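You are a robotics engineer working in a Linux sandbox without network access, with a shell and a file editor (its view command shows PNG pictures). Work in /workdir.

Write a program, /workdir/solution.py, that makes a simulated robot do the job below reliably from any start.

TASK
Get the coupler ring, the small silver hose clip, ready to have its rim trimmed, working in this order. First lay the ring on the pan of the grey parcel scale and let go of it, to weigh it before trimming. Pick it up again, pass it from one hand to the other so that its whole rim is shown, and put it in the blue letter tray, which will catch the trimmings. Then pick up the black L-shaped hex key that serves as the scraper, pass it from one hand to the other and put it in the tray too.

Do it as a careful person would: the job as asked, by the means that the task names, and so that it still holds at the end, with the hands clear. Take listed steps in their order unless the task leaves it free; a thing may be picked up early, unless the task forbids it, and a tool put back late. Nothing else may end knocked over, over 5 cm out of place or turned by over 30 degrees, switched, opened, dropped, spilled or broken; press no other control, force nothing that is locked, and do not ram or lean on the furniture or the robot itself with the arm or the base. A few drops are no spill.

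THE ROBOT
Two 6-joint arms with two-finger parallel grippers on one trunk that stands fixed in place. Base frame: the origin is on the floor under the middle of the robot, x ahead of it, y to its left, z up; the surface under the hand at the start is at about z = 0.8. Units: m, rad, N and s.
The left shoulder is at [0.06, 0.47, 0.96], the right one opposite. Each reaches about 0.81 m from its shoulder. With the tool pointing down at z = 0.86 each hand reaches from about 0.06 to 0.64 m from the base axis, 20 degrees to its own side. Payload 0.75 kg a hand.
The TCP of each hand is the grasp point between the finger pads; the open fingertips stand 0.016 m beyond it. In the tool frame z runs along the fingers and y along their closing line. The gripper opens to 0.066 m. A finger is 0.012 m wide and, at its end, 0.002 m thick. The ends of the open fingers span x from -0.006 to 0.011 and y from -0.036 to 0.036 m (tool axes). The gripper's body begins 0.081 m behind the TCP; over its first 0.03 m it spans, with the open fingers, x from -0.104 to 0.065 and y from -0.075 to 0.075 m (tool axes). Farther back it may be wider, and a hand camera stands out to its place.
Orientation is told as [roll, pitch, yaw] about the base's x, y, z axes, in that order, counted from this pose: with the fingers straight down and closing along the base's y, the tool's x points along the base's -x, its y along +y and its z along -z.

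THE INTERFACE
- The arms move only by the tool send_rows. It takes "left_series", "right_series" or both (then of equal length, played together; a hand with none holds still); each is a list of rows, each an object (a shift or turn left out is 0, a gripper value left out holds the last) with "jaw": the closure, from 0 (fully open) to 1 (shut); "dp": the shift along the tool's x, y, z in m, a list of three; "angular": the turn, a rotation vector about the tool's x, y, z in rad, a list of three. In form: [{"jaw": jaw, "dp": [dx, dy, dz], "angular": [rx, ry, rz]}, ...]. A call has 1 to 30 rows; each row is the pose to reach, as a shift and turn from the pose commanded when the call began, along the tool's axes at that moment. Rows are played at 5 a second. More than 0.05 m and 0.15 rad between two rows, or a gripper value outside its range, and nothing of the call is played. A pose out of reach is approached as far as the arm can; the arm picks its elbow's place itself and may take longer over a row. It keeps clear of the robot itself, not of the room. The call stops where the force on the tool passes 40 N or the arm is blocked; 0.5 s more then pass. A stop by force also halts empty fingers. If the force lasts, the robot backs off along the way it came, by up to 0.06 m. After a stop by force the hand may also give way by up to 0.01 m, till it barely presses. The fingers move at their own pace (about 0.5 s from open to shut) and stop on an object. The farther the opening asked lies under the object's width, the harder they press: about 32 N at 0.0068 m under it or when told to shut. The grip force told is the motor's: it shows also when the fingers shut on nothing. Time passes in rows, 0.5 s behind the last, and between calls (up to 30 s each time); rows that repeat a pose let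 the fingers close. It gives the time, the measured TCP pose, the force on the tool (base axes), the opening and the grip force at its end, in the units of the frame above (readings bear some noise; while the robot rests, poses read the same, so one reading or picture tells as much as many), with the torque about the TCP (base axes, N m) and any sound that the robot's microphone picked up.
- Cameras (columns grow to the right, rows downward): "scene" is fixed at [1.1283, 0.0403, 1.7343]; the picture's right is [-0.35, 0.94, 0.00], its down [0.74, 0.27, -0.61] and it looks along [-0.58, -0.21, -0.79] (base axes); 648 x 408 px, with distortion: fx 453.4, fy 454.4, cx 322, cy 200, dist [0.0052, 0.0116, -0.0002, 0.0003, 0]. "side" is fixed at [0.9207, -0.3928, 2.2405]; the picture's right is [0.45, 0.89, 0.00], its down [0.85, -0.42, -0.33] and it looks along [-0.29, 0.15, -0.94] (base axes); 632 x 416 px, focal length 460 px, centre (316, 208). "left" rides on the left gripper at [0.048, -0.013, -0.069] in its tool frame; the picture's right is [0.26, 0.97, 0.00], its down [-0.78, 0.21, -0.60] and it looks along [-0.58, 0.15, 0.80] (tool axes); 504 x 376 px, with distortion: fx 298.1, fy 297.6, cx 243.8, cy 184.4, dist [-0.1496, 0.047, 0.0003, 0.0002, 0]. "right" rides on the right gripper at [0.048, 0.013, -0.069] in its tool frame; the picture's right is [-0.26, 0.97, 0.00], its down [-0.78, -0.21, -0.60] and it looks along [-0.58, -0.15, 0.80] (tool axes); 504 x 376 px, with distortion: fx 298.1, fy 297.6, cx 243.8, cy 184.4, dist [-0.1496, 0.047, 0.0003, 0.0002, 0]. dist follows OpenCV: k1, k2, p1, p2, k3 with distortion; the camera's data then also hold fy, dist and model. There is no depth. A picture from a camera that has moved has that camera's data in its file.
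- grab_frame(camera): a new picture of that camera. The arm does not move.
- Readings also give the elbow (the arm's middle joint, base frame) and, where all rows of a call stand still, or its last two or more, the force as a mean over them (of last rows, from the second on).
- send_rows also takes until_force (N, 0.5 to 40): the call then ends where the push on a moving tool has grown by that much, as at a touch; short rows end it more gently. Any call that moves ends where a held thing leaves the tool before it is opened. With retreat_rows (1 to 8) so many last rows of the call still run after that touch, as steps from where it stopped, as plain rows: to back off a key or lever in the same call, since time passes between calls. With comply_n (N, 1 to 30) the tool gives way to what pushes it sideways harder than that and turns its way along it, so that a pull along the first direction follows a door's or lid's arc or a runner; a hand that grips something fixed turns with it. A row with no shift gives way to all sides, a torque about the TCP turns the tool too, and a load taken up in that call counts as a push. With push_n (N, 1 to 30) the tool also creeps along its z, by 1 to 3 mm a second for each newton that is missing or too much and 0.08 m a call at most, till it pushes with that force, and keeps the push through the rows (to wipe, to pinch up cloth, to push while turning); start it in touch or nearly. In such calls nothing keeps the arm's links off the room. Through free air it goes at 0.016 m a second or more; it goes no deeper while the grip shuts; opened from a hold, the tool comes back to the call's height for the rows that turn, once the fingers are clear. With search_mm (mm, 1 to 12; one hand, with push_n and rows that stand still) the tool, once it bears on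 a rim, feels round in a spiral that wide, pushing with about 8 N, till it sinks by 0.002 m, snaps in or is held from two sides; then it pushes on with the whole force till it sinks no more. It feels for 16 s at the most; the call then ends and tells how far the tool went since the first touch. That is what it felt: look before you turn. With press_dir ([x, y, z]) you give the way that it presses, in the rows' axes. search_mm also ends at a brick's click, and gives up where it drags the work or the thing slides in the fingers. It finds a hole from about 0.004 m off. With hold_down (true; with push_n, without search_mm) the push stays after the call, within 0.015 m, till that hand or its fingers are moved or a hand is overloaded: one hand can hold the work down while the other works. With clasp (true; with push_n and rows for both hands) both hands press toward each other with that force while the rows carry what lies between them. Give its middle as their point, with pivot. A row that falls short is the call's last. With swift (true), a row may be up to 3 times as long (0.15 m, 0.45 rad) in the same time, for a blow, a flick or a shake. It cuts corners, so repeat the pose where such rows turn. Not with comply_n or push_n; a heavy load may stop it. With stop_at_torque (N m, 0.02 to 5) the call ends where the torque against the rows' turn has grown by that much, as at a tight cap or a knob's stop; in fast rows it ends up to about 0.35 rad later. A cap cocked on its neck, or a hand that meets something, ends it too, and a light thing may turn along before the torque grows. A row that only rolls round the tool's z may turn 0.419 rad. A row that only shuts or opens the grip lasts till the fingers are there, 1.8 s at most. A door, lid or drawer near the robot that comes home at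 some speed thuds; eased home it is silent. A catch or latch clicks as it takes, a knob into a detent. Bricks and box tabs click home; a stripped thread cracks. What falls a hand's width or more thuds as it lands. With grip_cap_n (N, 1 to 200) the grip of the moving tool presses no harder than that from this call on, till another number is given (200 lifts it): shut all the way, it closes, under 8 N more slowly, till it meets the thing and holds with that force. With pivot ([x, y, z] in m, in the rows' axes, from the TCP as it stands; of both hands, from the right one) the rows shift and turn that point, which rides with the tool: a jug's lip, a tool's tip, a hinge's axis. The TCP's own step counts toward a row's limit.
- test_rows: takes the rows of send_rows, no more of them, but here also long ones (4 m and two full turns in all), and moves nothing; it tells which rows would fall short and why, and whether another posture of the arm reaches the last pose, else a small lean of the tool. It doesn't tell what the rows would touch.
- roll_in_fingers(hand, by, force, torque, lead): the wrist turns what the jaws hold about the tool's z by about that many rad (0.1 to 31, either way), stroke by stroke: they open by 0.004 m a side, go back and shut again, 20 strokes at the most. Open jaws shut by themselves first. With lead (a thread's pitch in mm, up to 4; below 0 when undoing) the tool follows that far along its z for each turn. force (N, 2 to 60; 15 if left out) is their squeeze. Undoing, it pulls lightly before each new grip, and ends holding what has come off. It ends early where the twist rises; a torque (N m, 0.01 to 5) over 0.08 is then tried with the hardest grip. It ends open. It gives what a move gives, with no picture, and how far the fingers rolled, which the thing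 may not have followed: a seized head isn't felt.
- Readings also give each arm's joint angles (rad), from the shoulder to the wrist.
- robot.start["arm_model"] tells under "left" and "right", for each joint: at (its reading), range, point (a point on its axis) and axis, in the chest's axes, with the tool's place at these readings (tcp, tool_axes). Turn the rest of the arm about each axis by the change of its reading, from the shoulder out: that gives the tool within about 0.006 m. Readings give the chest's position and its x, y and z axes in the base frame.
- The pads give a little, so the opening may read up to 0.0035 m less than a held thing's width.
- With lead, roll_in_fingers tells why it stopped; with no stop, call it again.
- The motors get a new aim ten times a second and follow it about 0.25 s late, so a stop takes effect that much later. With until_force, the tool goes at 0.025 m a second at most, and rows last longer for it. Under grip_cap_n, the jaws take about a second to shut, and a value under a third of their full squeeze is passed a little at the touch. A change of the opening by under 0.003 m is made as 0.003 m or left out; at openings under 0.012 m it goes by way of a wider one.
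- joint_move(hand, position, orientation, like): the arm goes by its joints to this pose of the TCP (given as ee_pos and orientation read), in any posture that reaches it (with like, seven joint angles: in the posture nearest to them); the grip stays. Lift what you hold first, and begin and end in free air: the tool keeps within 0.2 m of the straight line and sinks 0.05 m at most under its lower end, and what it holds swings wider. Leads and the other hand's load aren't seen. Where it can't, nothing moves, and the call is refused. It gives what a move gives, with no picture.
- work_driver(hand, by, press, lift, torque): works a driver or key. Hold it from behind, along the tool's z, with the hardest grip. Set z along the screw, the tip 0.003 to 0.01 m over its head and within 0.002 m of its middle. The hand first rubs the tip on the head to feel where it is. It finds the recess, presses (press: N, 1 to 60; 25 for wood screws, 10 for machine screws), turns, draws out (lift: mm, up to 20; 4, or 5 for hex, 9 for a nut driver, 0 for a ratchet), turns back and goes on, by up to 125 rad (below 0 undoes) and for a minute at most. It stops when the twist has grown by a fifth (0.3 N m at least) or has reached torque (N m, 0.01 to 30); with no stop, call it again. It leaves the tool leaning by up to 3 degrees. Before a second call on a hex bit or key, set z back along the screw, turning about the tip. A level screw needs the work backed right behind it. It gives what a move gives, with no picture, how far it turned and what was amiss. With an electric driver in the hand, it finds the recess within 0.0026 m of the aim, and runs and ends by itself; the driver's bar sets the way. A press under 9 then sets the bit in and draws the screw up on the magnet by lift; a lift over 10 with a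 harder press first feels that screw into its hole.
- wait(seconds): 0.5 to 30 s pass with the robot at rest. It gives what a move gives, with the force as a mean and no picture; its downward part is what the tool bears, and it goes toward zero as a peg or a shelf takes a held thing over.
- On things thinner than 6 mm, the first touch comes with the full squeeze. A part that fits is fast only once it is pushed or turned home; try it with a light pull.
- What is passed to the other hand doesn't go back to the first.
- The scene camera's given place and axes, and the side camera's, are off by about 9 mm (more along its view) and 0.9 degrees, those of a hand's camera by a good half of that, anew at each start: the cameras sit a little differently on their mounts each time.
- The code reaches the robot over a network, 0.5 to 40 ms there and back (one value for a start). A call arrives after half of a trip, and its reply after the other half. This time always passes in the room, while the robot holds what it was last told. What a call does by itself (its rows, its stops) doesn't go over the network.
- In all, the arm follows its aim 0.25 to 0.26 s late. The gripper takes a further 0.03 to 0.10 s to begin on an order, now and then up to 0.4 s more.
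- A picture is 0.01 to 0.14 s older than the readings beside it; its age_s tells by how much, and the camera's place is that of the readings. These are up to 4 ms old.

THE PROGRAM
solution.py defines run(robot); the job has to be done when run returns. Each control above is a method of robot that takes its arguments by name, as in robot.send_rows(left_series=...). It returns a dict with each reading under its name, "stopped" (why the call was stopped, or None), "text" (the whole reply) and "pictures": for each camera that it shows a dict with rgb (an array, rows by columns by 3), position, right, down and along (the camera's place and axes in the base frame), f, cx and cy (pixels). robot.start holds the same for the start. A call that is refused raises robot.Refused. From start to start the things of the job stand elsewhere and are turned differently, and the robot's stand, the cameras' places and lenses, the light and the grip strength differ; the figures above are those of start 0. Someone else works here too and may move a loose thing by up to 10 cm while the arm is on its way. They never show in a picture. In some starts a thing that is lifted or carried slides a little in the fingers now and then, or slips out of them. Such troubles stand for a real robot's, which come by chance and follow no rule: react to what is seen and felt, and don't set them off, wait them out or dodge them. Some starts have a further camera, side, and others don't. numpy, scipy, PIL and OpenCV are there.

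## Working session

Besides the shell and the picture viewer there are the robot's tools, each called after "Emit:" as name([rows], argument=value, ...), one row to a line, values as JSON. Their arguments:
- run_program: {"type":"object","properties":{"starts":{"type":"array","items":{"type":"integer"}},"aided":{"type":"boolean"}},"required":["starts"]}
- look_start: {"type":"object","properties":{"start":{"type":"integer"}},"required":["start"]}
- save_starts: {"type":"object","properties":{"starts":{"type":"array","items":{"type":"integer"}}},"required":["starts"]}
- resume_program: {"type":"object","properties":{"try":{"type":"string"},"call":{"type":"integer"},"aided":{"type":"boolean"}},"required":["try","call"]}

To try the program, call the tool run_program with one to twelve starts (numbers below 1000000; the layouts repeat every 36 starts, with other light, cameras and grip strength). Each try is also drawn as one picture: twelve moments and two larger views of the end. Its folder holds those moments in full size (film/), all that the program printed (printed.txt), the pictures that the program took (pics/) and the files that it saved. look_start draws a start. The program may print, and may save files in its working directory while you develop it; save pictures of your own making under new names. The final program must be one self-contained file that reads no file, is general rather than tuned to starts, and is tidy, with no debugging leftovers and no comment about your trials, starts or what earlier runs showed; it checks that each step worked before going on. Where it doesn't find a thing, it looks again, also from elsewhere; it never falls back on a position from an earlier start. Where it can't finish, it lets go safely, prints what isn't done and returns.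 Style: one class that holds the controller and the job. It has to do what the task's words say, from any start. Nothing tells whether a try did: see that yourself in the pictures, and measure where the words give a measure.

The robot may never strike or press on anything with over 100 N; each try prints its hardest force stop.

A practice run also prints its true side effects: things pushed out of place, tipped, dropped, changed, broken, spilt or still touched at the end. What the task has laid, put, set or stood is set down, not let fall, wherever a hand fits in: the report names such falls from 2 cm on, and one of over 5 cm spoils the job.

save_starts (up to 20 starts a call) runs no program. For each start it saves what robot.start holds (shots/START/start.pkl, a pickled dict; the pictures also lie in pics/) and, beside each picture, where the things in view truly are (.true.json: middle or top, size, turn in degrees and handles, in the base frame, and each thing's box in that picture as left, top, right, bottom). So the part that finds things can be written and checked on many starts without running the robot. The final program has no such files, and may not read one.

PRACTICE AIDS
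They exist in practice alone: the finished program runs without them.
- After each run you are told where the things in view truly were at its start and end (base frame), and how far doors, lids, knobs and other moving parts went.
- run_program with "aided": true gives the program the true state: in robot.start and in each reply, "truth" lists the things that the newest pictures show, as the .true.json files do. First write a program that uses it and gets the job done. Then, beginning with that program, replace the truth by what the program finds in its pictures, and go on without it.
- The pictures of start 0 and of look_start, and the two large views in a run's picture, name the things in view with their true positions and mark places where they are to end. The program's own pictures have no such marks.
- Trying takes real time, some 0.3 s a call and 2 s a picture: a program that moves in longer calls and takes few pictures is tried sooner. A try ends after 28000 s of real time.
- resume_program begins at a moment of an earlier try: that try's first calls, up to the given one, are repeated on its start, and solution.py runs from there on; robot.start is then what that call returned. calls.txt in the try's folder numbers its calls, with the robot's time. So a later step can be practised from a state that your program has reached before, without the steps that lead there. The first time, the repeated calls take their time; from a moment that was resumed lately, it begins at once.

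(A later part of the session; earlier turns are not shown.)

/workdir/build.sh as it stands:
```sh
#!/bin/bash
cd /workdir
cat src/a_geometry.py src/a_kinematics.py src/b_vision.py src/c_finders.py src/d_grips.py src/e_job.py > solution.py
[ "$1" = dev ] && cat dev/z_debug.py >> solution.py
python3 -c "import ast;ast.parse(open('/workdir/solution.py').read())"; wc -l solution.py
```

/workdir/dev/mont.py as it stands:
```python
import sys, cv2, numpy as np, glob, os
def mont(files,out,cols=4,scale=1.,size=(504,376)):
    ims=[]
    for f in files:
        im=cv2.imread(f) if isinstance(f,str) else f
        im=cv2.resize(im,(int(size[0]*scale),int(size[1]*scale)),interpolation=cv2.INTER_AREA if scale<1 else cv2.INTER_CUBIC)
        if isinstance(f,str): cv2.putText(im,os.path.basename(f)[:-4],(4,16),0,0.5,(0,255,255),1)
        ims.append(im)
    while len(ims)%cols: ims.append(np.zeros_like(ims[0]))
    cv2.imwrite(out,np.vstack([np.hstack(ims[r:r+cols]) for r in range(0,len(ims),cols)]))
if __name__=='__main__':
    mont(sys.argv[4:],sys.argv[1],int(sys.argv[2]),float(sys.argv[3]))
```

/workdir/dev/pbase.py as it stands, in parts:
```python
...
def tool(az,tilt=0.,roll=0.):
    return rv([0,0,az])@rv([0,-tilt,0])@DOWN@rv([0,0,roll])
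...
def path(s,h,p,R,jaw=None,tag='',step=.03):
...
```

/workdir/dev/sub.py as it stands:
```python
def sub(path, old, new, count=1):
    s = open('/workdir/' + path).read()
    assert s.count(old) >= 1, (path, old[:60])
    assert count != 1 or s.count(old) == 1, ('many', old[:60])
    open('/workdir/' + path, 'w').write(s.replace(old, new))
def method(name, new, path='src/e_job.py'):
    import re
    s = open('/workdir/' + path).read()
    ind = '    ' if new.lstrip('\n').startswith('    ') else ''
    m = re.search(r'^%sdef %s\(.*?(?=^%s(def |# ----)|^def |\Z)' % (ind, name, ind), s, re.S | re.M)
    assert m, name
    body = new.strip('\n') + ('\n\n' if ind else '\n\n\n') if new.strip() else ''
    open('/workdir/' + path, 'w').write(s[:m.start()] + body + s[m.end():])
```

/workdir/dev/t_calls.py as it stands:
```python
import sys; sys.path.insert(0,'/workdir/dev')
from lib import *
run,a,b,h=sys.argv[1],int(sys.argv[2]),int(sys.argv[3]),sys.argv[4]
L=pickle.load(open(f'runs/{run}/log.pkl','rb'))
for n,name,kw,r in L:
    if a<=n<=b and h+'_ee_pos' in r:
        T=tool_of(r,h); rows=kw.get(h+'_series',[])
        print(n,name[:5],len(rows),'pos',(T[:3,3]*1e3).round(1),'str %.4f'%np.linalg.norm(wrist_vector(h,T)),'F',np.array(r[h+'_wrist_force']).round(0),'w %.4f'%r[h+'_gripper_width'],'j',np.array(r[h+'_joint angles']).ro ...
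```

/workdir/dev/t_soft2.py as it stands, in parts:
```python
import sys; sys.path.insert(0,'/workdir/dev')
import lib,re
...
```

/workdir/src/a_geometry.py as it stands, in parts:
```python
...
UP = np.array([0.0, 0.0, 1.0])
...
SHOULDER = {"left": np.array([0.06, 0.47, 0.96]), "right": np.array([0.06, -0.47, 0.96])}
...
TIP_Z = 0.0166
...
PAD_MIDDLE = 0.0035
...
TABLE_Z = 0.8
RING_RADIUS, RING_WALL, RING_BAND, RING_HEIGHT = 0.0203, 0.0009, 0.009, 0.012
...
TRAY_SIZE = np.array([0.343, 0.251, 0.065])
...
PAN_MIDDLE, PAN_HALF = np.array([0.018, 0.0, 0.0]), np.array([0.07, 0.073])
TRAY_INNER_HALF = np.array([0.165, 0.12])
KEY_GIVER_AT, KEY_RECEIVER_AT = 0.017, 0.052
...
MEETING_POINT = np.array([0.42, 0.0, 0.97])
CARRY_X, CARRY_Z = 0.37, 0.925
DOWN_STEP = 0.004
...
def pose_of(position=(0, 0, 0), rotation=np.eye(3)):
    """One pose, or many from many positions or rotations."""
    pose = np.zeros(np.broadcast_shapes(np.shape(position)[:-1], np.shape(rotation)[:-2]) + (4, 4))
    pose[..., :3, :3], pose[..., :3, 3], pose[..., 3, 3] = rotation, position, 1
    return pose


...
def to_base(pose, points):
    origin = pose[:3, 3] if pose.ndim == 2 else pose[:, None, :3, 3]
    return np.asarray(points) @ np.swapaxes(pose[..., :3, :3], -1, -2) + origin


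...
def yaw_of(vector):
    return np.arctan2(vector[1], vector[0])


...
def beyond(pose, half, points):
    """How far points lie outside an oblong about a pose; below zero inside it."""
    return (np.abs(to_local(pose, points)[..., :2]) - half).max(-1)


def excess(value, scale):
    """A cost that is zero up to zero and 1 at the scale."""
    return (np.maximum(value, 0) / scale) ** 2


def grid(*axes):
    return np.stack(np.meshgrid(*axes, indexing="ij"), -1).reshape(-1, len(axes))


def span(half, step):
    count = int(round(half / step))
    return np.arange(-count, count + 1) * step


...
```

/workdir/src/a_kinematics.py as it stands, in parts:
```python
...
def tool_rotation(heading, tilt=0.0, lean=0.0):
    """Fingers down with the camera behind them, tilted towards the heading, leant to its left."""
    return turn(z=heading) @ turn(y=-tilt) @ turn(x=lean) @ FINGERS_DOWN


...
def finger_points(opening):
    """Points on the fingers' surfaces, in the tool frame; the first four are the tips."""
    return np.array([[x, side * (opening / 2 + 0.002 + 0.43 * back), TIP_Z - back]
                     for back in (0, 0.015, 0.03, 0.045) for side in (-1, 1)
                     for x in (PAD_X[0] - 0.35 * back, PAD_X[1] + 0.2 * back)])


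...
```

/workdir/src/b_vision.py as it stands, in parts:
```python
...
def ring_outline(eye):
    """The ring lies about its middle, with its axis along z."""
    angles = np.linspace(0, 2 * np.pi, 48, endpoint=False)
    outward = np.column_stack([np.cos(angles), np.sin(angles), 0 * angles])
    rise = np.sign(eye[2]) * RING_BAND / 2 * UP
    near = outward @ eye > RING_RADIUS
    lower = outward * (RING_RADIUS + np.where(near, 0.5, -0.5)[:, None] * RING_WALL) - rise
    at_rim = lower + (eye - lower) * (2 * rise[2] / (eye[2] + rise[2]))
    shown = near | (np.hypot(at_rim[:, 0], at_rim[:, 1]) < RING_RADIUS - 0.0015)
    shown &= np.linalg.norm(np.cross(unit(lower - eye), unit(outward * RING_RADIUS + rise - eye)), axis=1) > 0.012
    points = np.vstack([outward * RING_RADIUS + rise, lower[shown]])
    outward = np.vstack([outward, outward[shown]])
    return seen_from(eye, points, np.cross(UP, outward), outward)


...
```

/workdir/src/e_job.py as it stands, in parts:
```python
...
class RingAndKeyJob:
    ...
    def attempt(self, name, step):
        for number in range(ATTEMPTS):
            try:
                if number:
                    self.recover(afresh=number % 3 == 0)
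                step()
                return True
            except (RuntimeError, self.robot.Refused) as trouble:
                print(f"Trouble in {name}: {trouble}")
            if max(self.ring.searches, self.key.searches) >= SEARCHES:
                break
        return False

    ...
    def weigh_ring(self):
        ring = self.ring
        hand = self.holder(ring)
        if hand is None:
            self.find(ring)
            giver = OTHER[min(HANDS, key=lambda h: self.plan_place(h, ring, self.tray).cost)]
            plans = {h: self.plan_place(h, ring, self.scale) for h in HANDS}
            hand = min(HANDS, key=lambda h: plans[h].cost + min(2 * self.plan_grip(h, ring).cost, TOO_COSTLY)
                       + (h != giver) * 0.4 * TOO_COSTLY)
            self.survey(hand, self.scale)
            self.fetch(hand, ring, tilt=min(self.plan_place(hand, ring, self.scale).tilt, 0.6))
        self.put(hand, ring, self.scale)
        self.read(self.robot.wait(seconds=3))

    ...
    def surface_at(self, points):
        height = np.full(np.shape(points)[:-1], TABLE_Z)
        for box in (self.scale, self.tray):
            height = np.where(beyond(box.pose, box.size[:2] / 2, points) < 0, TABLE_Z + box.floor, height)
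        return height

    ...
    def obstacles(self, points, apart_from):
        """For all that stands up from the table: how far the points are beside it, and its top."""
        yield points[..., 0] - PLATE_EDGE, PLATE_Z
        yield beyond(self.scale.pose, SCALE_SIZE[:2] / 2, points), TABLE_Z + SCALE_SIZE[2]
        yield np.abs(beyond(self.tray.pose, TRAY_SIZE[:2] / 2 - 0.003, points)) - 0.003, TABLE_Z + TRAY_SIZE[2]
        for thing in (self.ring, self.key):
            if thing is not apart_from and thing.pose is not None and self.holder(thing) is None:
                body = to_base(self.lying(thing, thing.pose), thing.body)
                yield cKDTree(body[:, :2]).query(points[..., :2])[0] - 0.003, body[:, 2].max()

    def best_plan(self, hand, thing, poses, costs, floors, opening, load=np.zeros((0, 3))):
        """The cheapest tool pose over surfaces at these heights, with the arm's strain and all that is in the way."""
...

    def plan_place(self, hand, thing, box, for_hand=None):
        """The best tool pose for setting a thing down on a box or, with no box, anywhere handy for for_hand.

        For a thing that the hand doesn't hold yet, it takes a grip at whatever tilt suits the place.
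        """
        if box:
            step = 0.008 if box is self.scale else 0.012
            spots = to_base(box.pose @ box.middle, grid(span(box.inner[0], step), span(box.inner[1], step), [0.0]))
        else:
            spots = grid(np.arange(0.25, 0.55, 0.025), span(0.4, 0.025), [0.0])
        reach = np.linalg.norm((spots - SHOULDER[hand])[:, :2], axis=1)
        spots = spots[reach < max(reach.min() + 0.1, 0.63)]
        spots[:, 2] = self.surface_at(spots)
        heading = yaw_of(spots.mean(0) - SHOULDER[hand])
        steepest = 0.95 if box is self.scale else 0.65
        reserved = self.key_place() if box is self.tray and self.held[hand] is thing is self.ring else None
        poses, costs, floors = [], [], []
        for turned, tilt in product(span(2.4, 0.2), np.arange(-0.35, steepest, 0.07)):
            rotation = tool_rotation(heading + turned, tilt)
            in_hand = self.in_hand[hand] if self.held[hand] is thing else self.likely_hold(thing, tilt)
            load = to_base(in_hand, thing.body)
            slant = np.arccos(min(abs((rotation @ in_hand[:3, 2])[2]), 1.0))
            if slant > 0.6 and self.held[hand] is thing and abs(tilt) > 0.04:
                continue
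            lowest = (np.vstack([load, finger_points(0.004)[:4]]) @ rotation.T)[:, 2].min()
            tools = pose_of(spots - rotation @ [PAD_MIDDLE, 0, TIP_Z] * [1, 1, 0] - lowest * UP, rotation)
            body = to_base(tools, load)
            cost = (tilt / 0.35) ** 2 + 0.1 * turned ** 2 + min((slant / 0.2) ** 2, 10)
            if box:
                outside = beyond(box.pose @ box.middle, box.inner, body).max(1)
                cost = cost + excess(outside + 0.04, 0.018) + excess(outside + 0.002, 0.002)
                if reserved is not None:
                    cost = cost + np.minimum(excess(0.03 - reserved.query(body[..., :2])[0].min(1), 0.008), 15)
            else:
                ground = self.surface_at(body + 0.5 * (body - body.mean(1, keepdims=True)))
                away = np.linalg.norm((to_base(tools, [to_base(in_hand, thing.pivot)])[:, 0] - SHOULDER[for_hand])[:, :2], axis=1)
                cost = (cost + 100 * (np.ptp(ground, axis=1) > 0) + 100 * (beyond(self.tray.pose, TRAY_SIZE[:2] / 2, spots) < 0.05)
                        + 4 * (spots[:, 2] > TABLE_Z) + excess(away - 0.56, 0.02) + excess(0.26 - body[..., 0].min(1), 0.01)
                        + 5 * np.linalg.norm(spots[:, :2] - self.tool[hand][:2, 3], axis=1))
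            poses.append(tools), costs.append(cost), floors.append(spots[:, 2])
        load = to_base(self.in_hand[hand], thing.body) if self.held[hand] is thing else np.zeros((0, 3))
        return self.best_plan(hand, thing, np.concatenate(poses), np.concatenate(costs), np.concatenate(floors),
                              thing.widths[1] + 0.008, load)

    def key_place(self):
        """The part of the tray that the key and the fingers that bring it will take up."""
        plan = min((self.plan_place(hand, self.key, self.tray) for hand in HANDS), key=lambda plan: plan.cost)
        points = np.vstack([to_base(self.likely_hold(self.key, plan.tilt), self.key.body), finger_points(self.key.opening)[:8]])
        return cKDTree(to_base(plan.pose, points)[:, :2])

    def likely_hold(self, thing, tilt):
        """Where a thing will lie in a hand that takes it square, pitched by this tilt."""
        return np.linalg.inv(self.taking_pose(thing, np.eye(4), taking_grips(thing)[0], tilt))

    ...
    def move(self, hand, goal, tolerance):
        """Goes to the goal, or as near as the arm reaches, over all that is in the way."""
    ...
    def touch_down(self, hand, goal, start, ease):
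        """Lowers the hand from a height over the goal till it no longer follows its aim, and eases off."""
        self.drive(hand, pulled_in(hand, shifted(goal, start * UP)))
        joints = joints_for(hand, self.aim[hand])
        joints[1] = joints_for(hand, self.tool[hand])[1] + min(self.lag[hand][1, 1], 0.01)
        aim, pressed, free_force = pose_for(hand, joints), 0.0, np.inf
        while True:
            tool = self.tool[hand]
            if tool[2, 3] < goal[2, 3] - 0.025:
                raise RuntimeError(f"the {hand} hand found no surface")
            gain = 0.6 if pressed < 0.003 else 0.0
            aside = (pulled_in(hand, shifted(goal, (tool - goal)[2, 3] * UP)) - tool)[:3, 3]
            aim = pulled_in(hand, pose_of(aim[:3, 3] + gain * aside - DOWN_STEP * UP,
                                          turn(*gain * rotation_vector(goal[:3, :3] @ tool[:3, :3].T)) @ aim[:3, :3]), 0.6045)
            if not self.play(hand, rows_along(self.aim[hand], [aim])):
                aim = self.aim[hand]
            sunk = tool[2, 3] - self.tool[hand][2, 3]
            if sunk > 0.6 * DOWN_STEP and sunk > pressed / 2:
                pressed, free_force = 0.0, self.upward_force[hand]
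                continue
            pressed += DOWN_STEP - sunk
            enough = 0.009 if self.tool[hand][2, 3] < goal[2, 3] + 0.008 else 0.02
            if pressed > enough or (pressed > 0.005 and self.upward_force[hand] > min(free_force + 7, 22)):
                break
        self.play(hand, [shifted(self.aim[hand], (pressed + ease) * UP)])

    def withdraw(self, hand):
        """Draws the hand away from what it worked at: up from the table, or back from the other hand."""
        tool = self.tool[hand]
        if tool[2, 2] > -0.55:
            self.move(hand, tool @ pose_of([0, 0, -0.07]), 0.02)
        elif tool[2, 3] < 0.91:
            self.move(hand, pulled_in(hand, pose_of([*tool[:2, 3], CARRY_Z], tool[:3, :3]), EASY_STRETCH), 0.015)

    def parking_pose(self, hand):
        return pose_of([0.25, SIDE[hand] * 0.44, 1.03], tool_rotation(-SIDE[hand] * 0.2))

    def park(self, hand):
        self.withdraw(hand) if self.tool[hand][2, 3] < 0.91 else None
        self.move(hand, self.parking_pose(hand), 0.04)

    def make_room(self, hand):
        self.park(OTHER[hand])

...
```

```bash
cd /workdir; for s in 26 29 30; do echo "== $s"; grep -B9 -A4 "slipped" runs/016_start$s/dbg.txt | grep -v "box \|survey" | cut -c1-170; done; echo; grep -h -B3 "no longer" runs/016_start3[01]/dbg.txt | cut -c1-150; grep -h '!!' runs/016_start2[678]/dbg.txt | cut -c1-150
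```

```text
== 26
[15] t34 pick_up left ring
  [17] look_closer ring sup 0.55 shown 1.00 moved [-0.9 -3.9 -2.2] rot [-1.  0. -0.] hturn -0
  [19] look_closer ring sup 0.51 shown 1.00 moved [-0.  -2.9 -0.2] rot [-1. -1. -0.] hturn -0
  [21] look_closer ring sup 0.49 shown 1.00 moved [-0.1 -0.9  1.5] rot [-0. -1. -0.] hturn -4
   !! call 28 send_rows stopped in row 1 (left hand): the force on the tool passed its limit at 45 N (the readings are from after the stop); the commanded pose is now the
  [31] touched, off goal mm [-1.8  1.   0.8] tilt 0
  [32] grasp w 0.0405 in hand [ 3.5  0.  10.6]
   !! call 34 send_rows stopped in row 5 (left hand): the held thing left the tool; the commanded pose is now the measured one |  []
Trouble in weighing the ring: the ring slipped out of the left hand
[36] t59 recover 
[37] t60 find ring
  [40] sight ring q 0.61 sup 0.65 shown 1.00 at [0.412 0.351 0.804] off [50. -2. -2.]
--
[174] t251 find key
  [177] sight key q 1.82 sup 0.93 shown 1.00 at [ 0.31  -0.187  0.801] off [ 2. -7. -2.]
[177] t254 pick_up right key
  [179] look_closer key sup 0.91 shown 1.00 moved [-1.4  2.9 -7.9] rot [ 0. -0.  1.] hturn 1
  [181] look_closer key sup 0.91 shown 1.00 moved [ 0.8  5.6 -6.4] rot [-0.  0.  1.] hturn 1
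  [184] look_closer key sup 0.90 shown 0.72 moved [-1.8 -0.3 -0. ] rot [-0.  3.  0.] hturn 0
  [192] touched, off goal mm [ 1.4  0.9 -0.7] tilt 0
  [193] grasp w 0.0046 in hand [20.5  0.  13.3]
   !! call 194 send_rows stopped in row 6 (right hand): the held thing left the tool; the commanded pose is now the measured one |  []
Trouble in passing the key and putting it in the tray: the key slipped out of the right hand
[196] t274 recover 
[198] t277 find key
  [201] sight key q 0.87 sup 0.90 shown 1.00 at [ 0.306 -0.194  0.801] off [ -1. -15.  -1.]
== 29
[145] t208 find key
  [148] sight key q 1.85 sup 0.93 shown 1.00 at [0.334 0.032 0.814] off [ 6. -0. -6.]
[148] t211 pick_up right key
  [151] look_closer key sup 0.89 shown 1.00 moved [ -3.2 -13.3  -9.1] rot [-1.  1.  6.] hturn 6
  [155] look_closer key sup 0.88 shown 1.00 moved [-0.5  0.6 -7.3] rot [-1.  0. -1.] hturn -1
  [158] look_closer key sup 0.84 shown 0.67 moved [-4.2  2.8 -0.7] rot [-0.  1.  0.] hturn 0
  [167] touched, off goal mm [-1.1  0.5 -3.8] tilt 0
  [168] grasp w 0.0046 in hand [20.5  0.  13.7]
   !! call 169 send_rows stopped in row 6 (right hand): the held thing left the tool; the commanded pose is now the measured one |  []
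Trouble in passing the key and putting it in the tray: the key slipped out of the right hand
[171] t240 recover 
[173] t242 find key
  [176] sight key q 0.90 sup 0.90 shown 1.00 at [0.322 0.024 0.815] off [-2.  1. -5.]
[176] t246 pick_up right key
  [178] look_closer key sup 0.87 shown 1.00 moved [ 2.7 -2.3 -8.1] rot [ 0. -0. -1.] hturn -1
  [180] look_closer key sup 0.81 shown 1.00 moved [-5.   3.5  0.1] rot [-1. -0.  0.] hturn 0
  [183] look_closer key sup 0.76 shown 0.68 moved [-3.1  1.7  0.2] rot [-0.  0.  0.] hturn 0
  [191] touched, off goal mm [ 0.4  1.  -4.6] tilt 0
  [192] grasp w 0.0046 in hand [20.5  0.  14. ]
   !! call 194 send_rows stopped in row 4 (right hand): the held thing left the tool; the commanded pose is now the measured one |  []
Trouble in passing the key and putting it in the tray: the key slipped out of the right hand
[196] t268 recover 
[198] t271 find key
  [201] sight key q 0.80 sup 0.88 shown 1.00 at [0.326 0.021 0.822] off [-43.  11.   2.]
== 30
[65] t113 pick_up right ring
  [67] look_closer ring sup 0.64 shown 1.00 moved [-5.4  1.2 -1.8] rot [1. 1. 0.] hturn 0
  [69] look_closer ring sup 0.62 shown 1.00 moved [-0.8  1.4 -0.2] rot [ 1.  1. -0.] hturn 4
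  [71] look_closer ring sup 0.62 shown 1.00 moved [-0.5  0.8  1. ] rot [-0.  0.  0.] hturn -8
  [79] touched, off goal mm [1.1 0.3 0.2] tilt 0
  [80] grasp w 0.0410 in hand [ 3.5  0.  10.6]
   !! call 81 send_rows stopped in row 6 (right hand): the held thing left the tool; the commanded pose is now the measured one |  []
Trouble in passing the ring and putting it in the tray: the ring slipped out of the right hand
[83] t136 recover 
[84] t137 find ring
  [87] sight ring q 0.52 sup 0.65 shown 1.00 at [ 0.332 -0.31   0.821] off [-24. -42.  -3.]

[13] t30 pick_up left ring
  [16] look_closer ring sup 0.65 shown 1.00 moved [-3.7  6.5 -6.7] rot [-2. -1. -1.] hturn 3
  [18] look_closer ring sup 0.13 shown 1.00 moved [ 5.4 -6.8 21. ] rot [0. 0. 0.] hturn -176
Trouble in weighing the ring: the ring is no longer where it was
--
[12] t24 pick_up left ring
  [14] look_closer ring sup 0.66 shown 1.00 moved [-0.2 15.  -4. ] rot [-1.  1. -1.] hturn -1
  [16] look_closer ring sup 0.03 shown 1.00 moved [0.9 1.  0.4] rot [0. 0. 0.] hturn 64
Trouble in weighing the ring: the ring is no longer where it was
   !! call 28 send_rows stopped in row 1 (left hand): the force on the tool passed its limit at 45 N (the readings are from after the stop); the comma
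   !! call 34 send_rows stopped in row 5 (left hand): the held thing left the tool; the commanded pose is now the measured one |  []
   !! call 54 send_rows stopped in row 1 (left hand): the force on the tool passed its limit at 40 N (the readings are from after the stop); the comma
   !! call 194 send_rows stopped in row 6 (right hand): the held thing left the tool; the commanded pose is now the measured one |  []
   !! call 46 send_rows stopped in row 11 (left hand): the force on the tool passed its limit at 40 N (the readings are from after the stop); the comm
   !! call 73 send_rows stopped in row 3 (left hand): the force on the tool passed its limit at 40 N (the readings are from after the stop); the comma
   !! call 75 send_rows stopped in row 4 (left hand): the force on the tool passed its limit at 40 N (the readings are from after the stop); the comma
   !! call 77 send_rows stopped in row 3 (left hand): the force on the tool passed its limit at 40 N (the readings are from after the stop); the comma
   !! call 70 send_rows stopped in row 4 (left hand): the force on the tool passed its limit at 40 N (the readings are from after the stop); the comma
```

```bash
cd /workdir; python3 dev/t_calls.py 016_start26 20 34 left;  python3 dev/t_calls.py 016_start26 49 58 left; python3 dev/mont.py v/a.png 4 0.75 runs/016_start30/ov_01[68].jpg runs/016_start31/ov_01[46].jpg
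```

```text
20 send_ 4 pos [306.9 352.4 827.3] str 0.2815 F [-10.   3.   4.] w 0.0659 j [0.443 0.066 2.37  0.003 0.707 0.288] 
22 send_ 2 pos [310.7 351.5 827.8] str 0.2844 F [-10.   4.   2.] w 0.0659 j [0.44  0.072 2.36  0.003 0.707 0.297] 
23 send_ 1 pos [311.4 352.9 825.6] str 0.2845 F [-8.  2.  5.] w 0.0659 j [ 0.438  0.08   2.36  -0.003  0.7    0.297] 
24 send_ 1 pos [311.8 352.6 821.6] str 0.2850 F [-7.  3.  4.] w 0.0659 j [0.436 0.094 2.36  0.    0.691 0.297] 
25 send_ 1 pos [313.9 351.7 819. ] str 0.2843 F [ 2. -3.  7.] w 0.0659 j [0.436 0.103 2.36  0.002 0.67  0.295] 
26 send_ 1 pos [313.2 352.  816.4] str 0.2834 F [ 2. -2. 15.] w 0.0659 j [0.435 0.11  2.363 0.002 0.661 0.293] 
27 send_ 1 pos [313.3 352.1 816.3] str 0.2817 F [ 4. -3. 29.] w 0.0659 j [0.435 0.106 2.37  0.    0.649 0.295] 
28 send_ 1 pos [313.1 352.  816.6] str 0.2808 F [-3.  2. -1.] w 0.0657 j [ 0.438  0.103  2.374 -0.007  0.646  0.307] stopped in row 1 (le
29 joint 0 pos [313.  351.9 816.6] str 0.2808 F [0. 0. 7.] w 0.0659 j [ 0.44   0.103  2.374 -0.007  0.646  0.305] 
30 send_ 1 pos [313.3 352.  816.4] str 0.2806 F [ 2. -1. 23.] w 0.0659 j [ 0.44   0.103  2.374 -0.007  0.644  0.309] 
31 send_ 1 pos [308.5 354.2 816.6] str 0.2805 F [ 2.  0. -8.] w 0.0659 j [ 0.44   0.103  2.374 -0.007  0.67   0.307] 
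32 send_ 1 pos [308.3 354.2 816.7] str 0.2807 F [ 6. -2. -2.] w 0.0405 j [ 0.44   0.101  2.374 -0.007  0.672  0.307] 
33 send_ 5 pos [311.4 352.6 861.1] str 0.2953 F [ -1.  -0. -10.] w 0.0405 j [ 0.438 -0.017  2.32  -0.002  0.841  0.307] 
34 send_ 7 pos [365.3 352.6 920.2] str 0.3634 F [ 4. -1.  1.] w 0.0000 j [0.363 0.005 2.051 0.007 1.084 0.225] stopped in row 5 (le
49 send_ 1 pos [410.7 344.3 821.3] str 0.3773 F [-2.  0.  4.] w 0.0657 j [ 0.346  0.325  1.993 -0.002  0.82  -2.171] 
50 send_ 1 pos [410.6 344.6 818.5] str 0.3765 F [ 4. -3.  5.] w 0.0657 j [ 0.344  0.332  1.995  0.     0.813 -2.173] 
51 send_ 1 pos [410.9 345.2 816.5] str 0.3762 F [ 4. -2. 10.] w 0.0659 j [ 0.34   0.337  1.998  0.002  0.805 -2.173] 
52 send_ 1 pos [411.1 345.3 816.3] str 0.3763 F [-5. -1. 18.] w 0.0659 j [ 0.34   0.337  1.998  0.002  0.803 -2.171] 
53 send_ 1 pos [411.1 345.3 816.3] str 0.3763 F [-6.  0.  9.] w 0.0659 j [ 0.34   0.337  1.998  0.002  0.803 -2.171] 
54 send_ 1 pos [409.2 349.5 815.8] str 0.3760 F [-2.  0.  3.] w 0.0407 j [ 0.333  0.337  2.     0.     0.817 -2.162] stopped in row 1 (le
55 joint 0 pos [409.3 349.5 815.9] str 0.3761 F [-1.  0.  6.] w 0.0409 j [ 0.333  0.337  2.    -0.002  0.817 -2.162] 
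56 send_ 1 pos [409.3 349.5 815.9] str 0.3761 F [-0. -1.  7.] w 0.0407 j [ 0.333  0.337  2.    -0.002  0.817 -2.162] 
57 send_ 10 pos [409.1 349.5 924.1] str 0.4066 F [ 3. -1.  6.] w 0.0407 j [ 0.333  0.136  1.868  0.     1.152 -2.166] 
```

View /workdir/runs/016_start29/film.png

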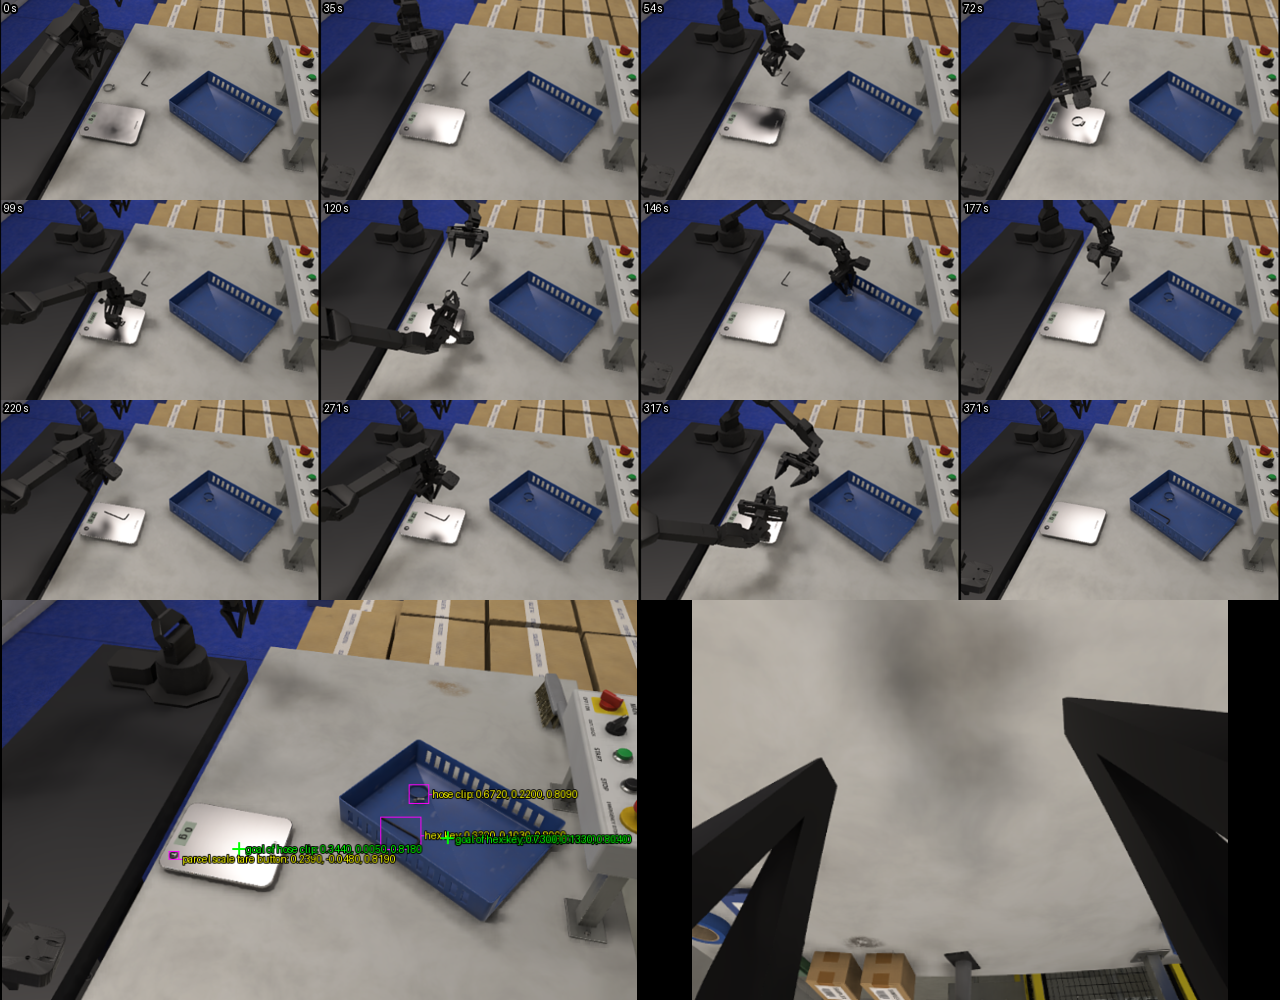

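```bash
cd /workdir; ./build.sh; awk 'length>120' solution.py | wc -l;  awk 'length>130' solution.py | wc -l; sed -n '1,43p;/^def thin_lines/,/^def ring_outline/p;/^def key_axis/,/^def box_outline/p' src/b_vision.py; which flake8 pyflakes pylint black ruff
```

```text
1502 solution.py
36
8

# ---------------------------------------------------------------- pictures

def make_view(picture, mount=None):
    """A picture with its camera; mount corrects the camera's pose in its own frame."""
    axes = np.column_stack([picture["right"], picture["down"], picture["along"]])
    pose = pose_of(picture["position"], Rotation.from_matrix(axes).as_matrix())
    rgb = np.asarray(picture["rgb"], np.float32)
    return SimpleNamespace(
        rgb=rgb, light=(rgb.max(2) + rgb.mean(2)) / 2, free=np.ones(rgb.shape[:2], np.float32),
        pose=pose if mount is None else pose @ mount,
        focal=np.array([picture["f"], picture.get("fy", picture["f"])]),
        centre=np.array([picture["cx"], picture["cy"]]), dist=picture.get("dist", (0, 0)))


def through_lens(view, x, y, z):
    """Columns and rows of points given in the camera's frame."""
    x, y = x / np.maximum(z, 1e-3), y / np.maximum(z, 1e-3)
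    r2 = np.minimum(x * x + y * y, 2.0)
    bend = 1 + r2 * (float(view.dist[0]) + r2 * float(view.dist[1]))
    return tuple(flat * bend * float(focal) + float(centre) for flat, focal, centre in zip((x, y), view.focal, view.centre))


def project(view, points):
    return np.stack(through_lens(view, *np.moveaxis(to_local(view.pose, points), -1, 0)), -1)


def pixel_size(view, point):
    return np.linalg.norm(point - view.pose[:3, 3]) / view.focal[0]


def sample(image, pixels, order=1):
    return map_coordinates(image, [pixels[..., 1], pixels[..., 0]], order=order)


def blurred(image, sigma):
    return cv2.GaussianBlur(image, (0, 0), sigma)


def gradient_of(image):
    return cv2.Sobel(image, -1, 1, 0, scale=0.125) + 1j * cv2.Sobel(image, -1, 0, 1, scale=0.125)


def thin_lines(view, place):
    """The picture without its broad dark shapes, so that only what is about as thin as a key at that place stays dark."""
    disc = cv2.getStructuringElement(cv2.MORPH_ELLIPSE, (int(KEY_THICK / pixel_size(view, place)) * 2 + 5,) * 2)
    depth = cv2.morphologyEx(blurred(view.light, 0.6), cv2.MORPH_BLACKHAT, disc) / (np.percentile(view.light, 75) + 1)
    return -50 * np.maximum(depth - 0.12, 0)


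def flatten(view, image, plane, half, step):
    """The image as it lies on the xy plane of a pose (rows along x), and where it is seen."""
    xs, ys = span(half[0], step), span(half[1], step)
    points = to_base(plane, grid(xs, ys, [0.0])).reshape(len(xs), len(ys), 3)
    pixels = project(view, points).astype(np.float32)
    flat = cv2.remap(image, pixels, None, cv2.INTER_LINEAR, borderMode=cv2.BORDER_REPLICATE)
    return flat, cv2.remap(view.free, pixels, None, cv2.INTER_NEAREST), points


def correlate(image, kernel):
    return cv2.filter2D(np.float32(image), -1, np.float32(kernel), borderType=cv2.BORDER_CONSTANT)


def peaks(score, count, gap):
    """Indices of the highest places of a score image, at least gap pixels apart."""
    score, found = score.copy(), []
    for _ in range(count):
        row, column = np.unravel_index(score.argmax(), score.shape)
        found.append((row, column))
        cv2.circle(score, (int(column), int(row)), int(gap), -9.0, -1)
    return found


# ---------------------------------------------------------------- outlines
# An outline is a set of points on a thing's edges and, for each, a second point just outside it
# in the picture. It is given in the thing's own frame, for an eye at a place in that frame.

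RING_RIMS = np.array([[(RING_RADIUS + RING_WALL) * np.cos(angle), (RING_RADIUS + RING_WALL) * np.sin(angle), z]
                      for z in (-RING_BAND / 2, RING_BAND / 2) for angle in np.radians(np.arange(0, 360, 20))])
HOUSING = (grid([0.0207, 0.0277], [-0.008, 0.008], [-0.0047, 0.0047]), grid([0.0215, 0.0275], [0.009, 0.0145], [-0.003, 0.003]))


def seen_from(eye, points, tangents, outward):
    across = unit(np.cross(tangents, points - eye))
    return points, points + 1e-4 * across * np.sign((across * outward).sum(1))[:, None]


def finger_corners(side, opening):
    """One finger's outline in the tool frame: inner root, the tip's two ends, outer root."""
    y = side * opening / 2
    inner, outer = np.array([PAD_X[0], y, TIP_Z]), np.array([PAD_X[1], y + side * 0.002, TIP_Z])
    return [inner + 0.03 * np.array([-0.348, side * 0.093, -1]), inner, np.array([PAD_X[1], y, TIP_Z]),
            outer, outer + 0.022 * np.array([0.203, side * 0.429, -1])]


def finger_outline(eye, opening):
    parts = []
    for side in (-1, 1):
        root, inner, tip, outer, back = finger_corners(side, opening)
        for start, end, outward in ((root, inner, (-1, -side, 0)), (inner, tip, (0, -side, 1)),
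                                    (outer, back, (0, side, 1))):
            points = start + np.linspace(0.12, 0.88, 10)[:, None] * (end - start)
            parts.append(seen_from(eye, points, end - start, np.array(outward)))
    return tuple(np.vstack(part) for part in zip(*parts))


def ring_outline(eye):
def key_axis(step=0.003):
    """The key's middle line: from its straight end along x, then round the bend along y."""
    long = np.arange(0, KEY_LONG - KEY_BEND, step)
    arc = np.linspace(0, np.pi / 2, 5)
    short = np.linspace(KEY_BEND + step, KEY_SHORT, 9)
    x = np.r_[long, KEY_LONG - KEY_BEND * (1 - np.sin(arc)), KEY_LONG + 0 * short]
    return np.column_stack([x, np.r_[0 * long, KEY_BEND * (1 - np.cos(arc)), short], 0 * x])


def key_outline(eye):
    """The tip of the short leg has many points, as the key's distance and roll show mainly there."""
    axis = key_axis()
    tangents = unit(np.gradient(axis, axis=0))
    across = unit(np.cross(tangents, axis - eye))
    outward = [-across[1:-1], across[1:-1]]
    points = [axis[1:-1] + 0.54 * KEY_THICK * side for side in outward]
    for end, way, count in ((0, -1, 5), (-1, 1, 22)):
        onward = unit(np.cross(across[end], axis[end] - eye))
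        onward *= np.sign(onward @ tangents[end]) * way
        bulge = unit(onward - tangents[end] * (onward @ tangents[end]))
        points.append(axis[end] + 0.48 * KEY_THICK * bulge + np.linspace(-0.0008, 0.0008, count)[:, None] * across[end])
        outward.append(np.tile(onward, (count, 1)))
    points = np.vstack(points)
    return points, points + 1e-4 * np.vstack(outward)


def box_outline(eye, size, heights):which: no flake8 in (/usr/local/sbin:/usr/local/bin:/usr/sbin:/usr/bin:/sbin:/bin)
which: no pyflakes in (/usr/local/sbin:/usr/local/bin:/usr/sbin:/usr/bin:/sbin:/bin)
which: no pylint in (/usr/local/sbin:/usr/local/bin:/usr/sbin:/usr/bin:/sbin:/bin)
which: no black in (/usr/local/sbin:/usr/local/bin:/usr/sbin:/usr/bin:/sbin:/bin)
which: no ruff in (/usr/local/sbin:/usr/local/bin:/usr/sbin:/usr/bin:/sbin:/bin)
```

```bash
cd /workdir; cat > /tmp/p.py <<'EOF'
import sys,re; sys.path.insert(0,'/workdir/dev')
from sub import *
V,C,G,J,A,K='src/b_vision.py','src/c_finders.py','src/d_grips.py','src/e_job.py','src/a_geometry.py','src/a_kinematics.py'
# safety
sub(A,'TRAY_INNER_HALF =','TARE_BUTTON = np.array([-0.086, -0.055, 0.018])\nTRAY_INNER_HALF =')
sub(J,'''        yield np.abs(beyond(self.tray.pose''','''        button = to_base(self.scale.pose, TARE_BUTTON)
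        yield np.linalg.norm((points - button)[..., :2], axis=-1) - 0.012, button[2] + 0.006
        yield np.abs(beyond(self.tray.pose''')
sub(J,'''            enough = 0.009 if self.tool[hand][2, 3] < goal[2, 3] + 0.008 else 0.02
            if pressed > enough or (pressed > 0.005 and self.upward_force[hand] > min(free_force + 7, 22)):
                break
''','''            enough = 0.009 if self.tool[hand][2, 3] < goal[2, 3] + 0.008 else 0.02
            firm = min(free_force + 7, 22) if pressed > 0.005 else 25
            if pressed > enough or (pressed > 0.003 and self.upward_force[hand] > firm):
                break
''')
sub(J,'except (RuntimeError, self.robot.Refused) as trouble','except (RuntimeError, ValueError, cv2.error, self.robot.Refused) as trouble')
# tidying
method('plan_place','''
    def plan_place(self, hand, thing, box, for_hand=None):
        """The best tool pose for setting a thing down on a box or, with no box, anywhere handy for for_hand.

        For a thing that the hand doesn't hold yet, it takes a grip at whatever tilt suits the place.
        """
        holds, spots = self.held[hand] is thing, self.spots_for(hand, box)
        heading = yaw_of(spots.mean(0) - SHOULDER[hand])
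        steepest = 0.95 if box is self.scale else 0.65
        reserved = self.key_place() if holds and thing is self.ring and box is self.tray else None
        options = []
        for turned, tilt in product(span(2.4, 0.2), np.arange(-0.35, steepest, 0.07)):
            rotation = tool_rotation(heading + turned, tilt)
            in_hand = self.in_hand[hand] if holds else self.likely_hold(thing, tilt)
            load = to_base(in_hand, thing.body)
            slant = np.arccos(min(abs((rotation @ in_hand[:3, 2])[2]), 1.0))
            if holds and slant > 0.6 and abs(tilt) > 0.04:
                continue
            lowest = (np.vstack([load, finger_points(0.004)[:4]]) @ rotation.T)[:, 2].min()
            tools = pose_of(spots - rotation @ [PAD_MIDDLE, 0, TIP_Z] * [1, 1, 0] - lowest * UP, rotation)
            body = to_base(tools, load)
            cost = (tilt / 0.35) ** 2 + 0.1 * turned ** 2 + min((slant / 0.2) ** 2, 10)
            if box:
                outside = beyond(box.pose @ box.middle, box.inner, body).max(1)
                cost = cost + excess(outside + 0.04, 0.018) + excess(outside + 0.002, 0.002)
            else:
                cost = cost + self.aside_cost(hand, for_hand, body, to_base(tools @ in_hand, [thing.pivot])[:, 0])
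            if reserved is not None:
                cost = cost + np.minimum(excess(0.03 - reserved.query(body[..., :2])[0].min(1), 0.008), 15)
            options.append((tools, cost, spots[:, 2]))
        poses, costs, floors = map(np.concatenate, zip(*options))
        load = to_base(self.in_hand[hand], thing.body) if holds else np.zeros((0, 3))
        return self.best_plan(hand, thing, poses, costs, floors, thing.widths[1] + 0.008, load)

    def spots_for(self, hand, box):
        """The spots on a box or, with no box, on the table that a hand has a chance of reaching."""
        if box:
            step = 0.008 if box is self.scale else 0.012
            spots = to_base(box.pose @ box.middle, grid(span(box.inner[0], step), span(box.inner[1], step), [0.0]))
        else:
            spots = grid(np.arange(0.25, 0.55, 0.025), span(0.4, 0.025), [0.0])
        reach = np.linalg.norm((spots - SHOULDER[hand])[:, :2], axis=1)
        spots = spots[reach < max(reach.min() + 0.1, 0.63)]
        spots[:, 2] = self.surface_at(spots)
        return spots

    def aside_cost(self, hand, for_hand, bodies, pivots):
        """The cost of laying a thing aside at these places: on level ground, outside the tray, in for_hand's reach."""
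        middles = bodies.mean(1, keepdims=True)
        ground = self.surface_at(middles + 1.5 * (bodies - middles))
        unfit = (np.ptp(ground, axis=1) > 0) | (beyond(self.tray.pose, TRAY_SIZE[:2] / 2, pivots) < 0.05)
        reach = np.linalg.norm((pivots - SHOULDER[for_hand])[:, :2], axis=1)
        way = np.linalg.norm((pivots - self.tool[hand][:3, 3])[:, :2], axis=1)
        return (100 * unfit + 4 * (ground[:, 0] > TABLE_Z) + excess(reach - 0.56, 0.02) + 5 * way
                + excess(0.26 - bodies[..., 0].min(1), 0.01))
''')
method('park','''
    def park(self, hand):
        if self.tool[hand][2, 3] < LOW_Z:
            self.withdraw(hand)
        self.move(hand, self.parking_pose(hand), 0.04)
''')
sub(J,'elif tool[2, 3] < 0.91:','elif tool[2, 3] < LOW_Z:')
sub(A,'CARRY_X, CARRY_Z = 0.37, 0.925','CARRY_X, CARRY_Z, LOW_Z = 0.37, 0.925, 0.91')
sub(V,'''    near = outward @ eye > RING_RADIUS
    lower = outward * (RING_RADIUS + np.where(near, 0.5''','''    facing = outward @ eye > RING_RADIUS
    lower = outward * (RING_RADIUS + np.where(facing, 0.5''')
sub(V,'shown = near | (','shown = facing | (')
EOF
python3 /tmp/p.py; grep -n '.\{121,\}' src/*.py
```

```text
src/a_kinematics.py:32:    return pose_of(SHOULDER[hand] + UPPER_ARM * upper_arm[:, 0] + FOREARM * forearm[:, 0] + WRIST_TO_TCP * tool[:, 2], tool)
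src/b_vision.py:21:    return tuple(flat * bend * float(focal) + float(centre) for flat, focal, centre in zip((x, y), view.focal, view.centre))
src/b_vision.py:67:    """The picture without its broad dark shapes, so that only what is about as thin as a key at that place stays dark."""
src/b_vision.py:102:HOUSING = (grid([0.0207, 0.0277], [-0.008, 0.008], [-0.0047, 0.0047]), grid([0.0215, 0.0275], [0.009, 0.0145], [-0.003, 0.003]))
src/b_vision.py:241:            nudges = [np.tile(axis, (len(points), 1)) for axis in np.eye(3)] + [np.cross(axis, points) for axis in np.eye(3)]
src/b_vision.py:247:                                   slopes @ (weights * misses) + stiffness * np.r_[back[:3, 3], rotation_vector(back[:3, :3])])
src/c_finders.py:26:    stands = [pose_of([0, 0, RING_RADIUS * np.sin(tilt) + RING_HEIGHT / 2 * np.cos(tilt) - 0.018], turn(z=yaw) @ turn(x=tilt))
src/c_finders.py:27:              for tilt, yaws in ((0.45, np.linspace(0, 2 * np.pi, 10)), (np.pi / 2, np.linspace(0, np.pi, 25))) for yaw in yaws[1:]]
src/c_finders.py:52:        pixels, normals = map(np.vstack, zip(*(hull_edges(project(view, to_base(ring @ turns[-1], part))) for part in HOUSING)))
src/c_finders.py:53:        match = edge_match(field, pixels[:, None] + span(1, 1)[:, None] * normals[:, None], normals[:, None], SHARP_EDGE)
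src/c_finders.py:65:    return corners[side] + sides[side] - unit(sides)[side] * (ends[side] - along)[:, None], unit(sides)[side, ::-1] * [1, -1]
src/d_grips.py:14:        name="key", outline=key_outline, finders=(key_candidates,), edges=DARK_INSIDE, sure=0.42, faint=0.11, borne_out=0.43,
src/d_grips.py:20:                            size=SCALE_SIZE, middle=pose_of(PAN_MIDDLE), inner=PAN_HALF, floor=SCALE_SIZE[2], pose=None, surveyor=None)
src/d_grips.py:22:                           size=TRAY_SIZE, middle=np.eye(4), inner=TRAY_INNER_HALF, floor=TRAY_FLOOR, pose=None, surveyor=None)
src/d_grips.py:69:    return [pose_of(rotation=turn(z=roll) @ turn(x=flip)) for roll in np.radians(np.arange(0, 360, 4)) for flip in (0, np.pi)]
src/e_job.py:138:            self.move(hand, shifted(back, standoff * (UP - 0.6 * plan.pose[:3, 2] * [1, 1, 0])), 0.005 + 0.05 * standoff)
src/e_job.py:221:                box.pose = shifted(box.pose, (box_pose[:3, 3] - box.pose[:3, 3] + meant - to_base(thing.pose, thing.middle)) * [1, 1, 0])
src/e_job.py:315:            costs = costs + np.minimum(15 * angle_between(poses, like), 5) + 50 * np.linalg.norm(poses[:, :2, 3] - like[:2, 3], axis=1)
src/e_job.py:378:        points = np.vstack([to_base(self.likely_hold(self.key, plan.tilt), self.key.body), finger_points(self.key.opening)[:8]])
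src/e_job.py:409:                options.append((cost + strain(giver, offered) + strain(receiver, self.taking_pose(thing, pose, taking, pitch))
src/e_job.py:410:                                + 4 * yaw ** 2 + 0.1 * abs(roll) + excess(0.3 - to_base(offered, BODY_POINTS)[:, 0].min(), 0.05),
src/e_job.py:430:            fit = camera_mount(picture, make_view(picture).pose @ np.linalg.inv(self.camera_on_tool[hand]), self.opening[hand])
src/e_job.py:457:        stayed = fit_outline(scene, box.outline, box.in_scene, [0.002] * 3 + [0.01] * 3, (3, 2), box.edges, box.image(scene))
src/e_job.py:479:            self.move(hand, pose_of(box.pose[:3, 3] - ahead * box.size[0] * 0.55 + 0.22 * UP, tool_rotation(heading + turned)), 0.02)
src/e_job.py:507:        for spot in sorted(grid([0.25, 0.4, 0.55, 0.7], span(0.4, 0.2), [TABLE_Z]), key=lambda s: np.linalg.norm(s - last)):
src/e_job.py:548:            rotations = np.array([tool_rotation(heading + turned, tilt) for turned, tilt in grid(span(2.4, 0.3), span(0.75, 0.15))])
src/e_job.py:564:        """The best fit of a thing on the table, the scale or in the tray about a spot; where it was laid counts double."""
src/e_job.py:565:        floors = [TABLE_Z] + [TABLE_Z + self.scale.floor] * int(beyond(self.scale.pose, SCALE_SIZE[:2] / 2, spot) < 0.03)
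src/e_job.py:599:        return [pose @ pads @ pose_of(rotation=turn(y=angle)) @ np.linalg.inv(pads) for angle in nearest_first(most, 0.2)]
src/e_job.py:654:            rows = [dict(dp=step[:3, 3].tolist(), angular=rotation_vector(step[:3, :3]).tolist(), **row_extras) for step in steps]
src/e_job.py:695:            if distance(self.tool[hand], goal) < tolerance and angle_between(self.tool[hand], goal) < 0.015 + 5 * tolerance:
src/e_job.py:715:        return np.array([joints_for(hand, pulled_in(hand, shifted(pose, lift * up * UP))) for pose, up in zip(poses, arch)]) if lift else path
src/e_job.py:730:                                          turn(*gain * rotation_vector(goal[:3, :3] @ tool[:3, :3].T)) @ aim[:3, :3]), 0.6045)
```

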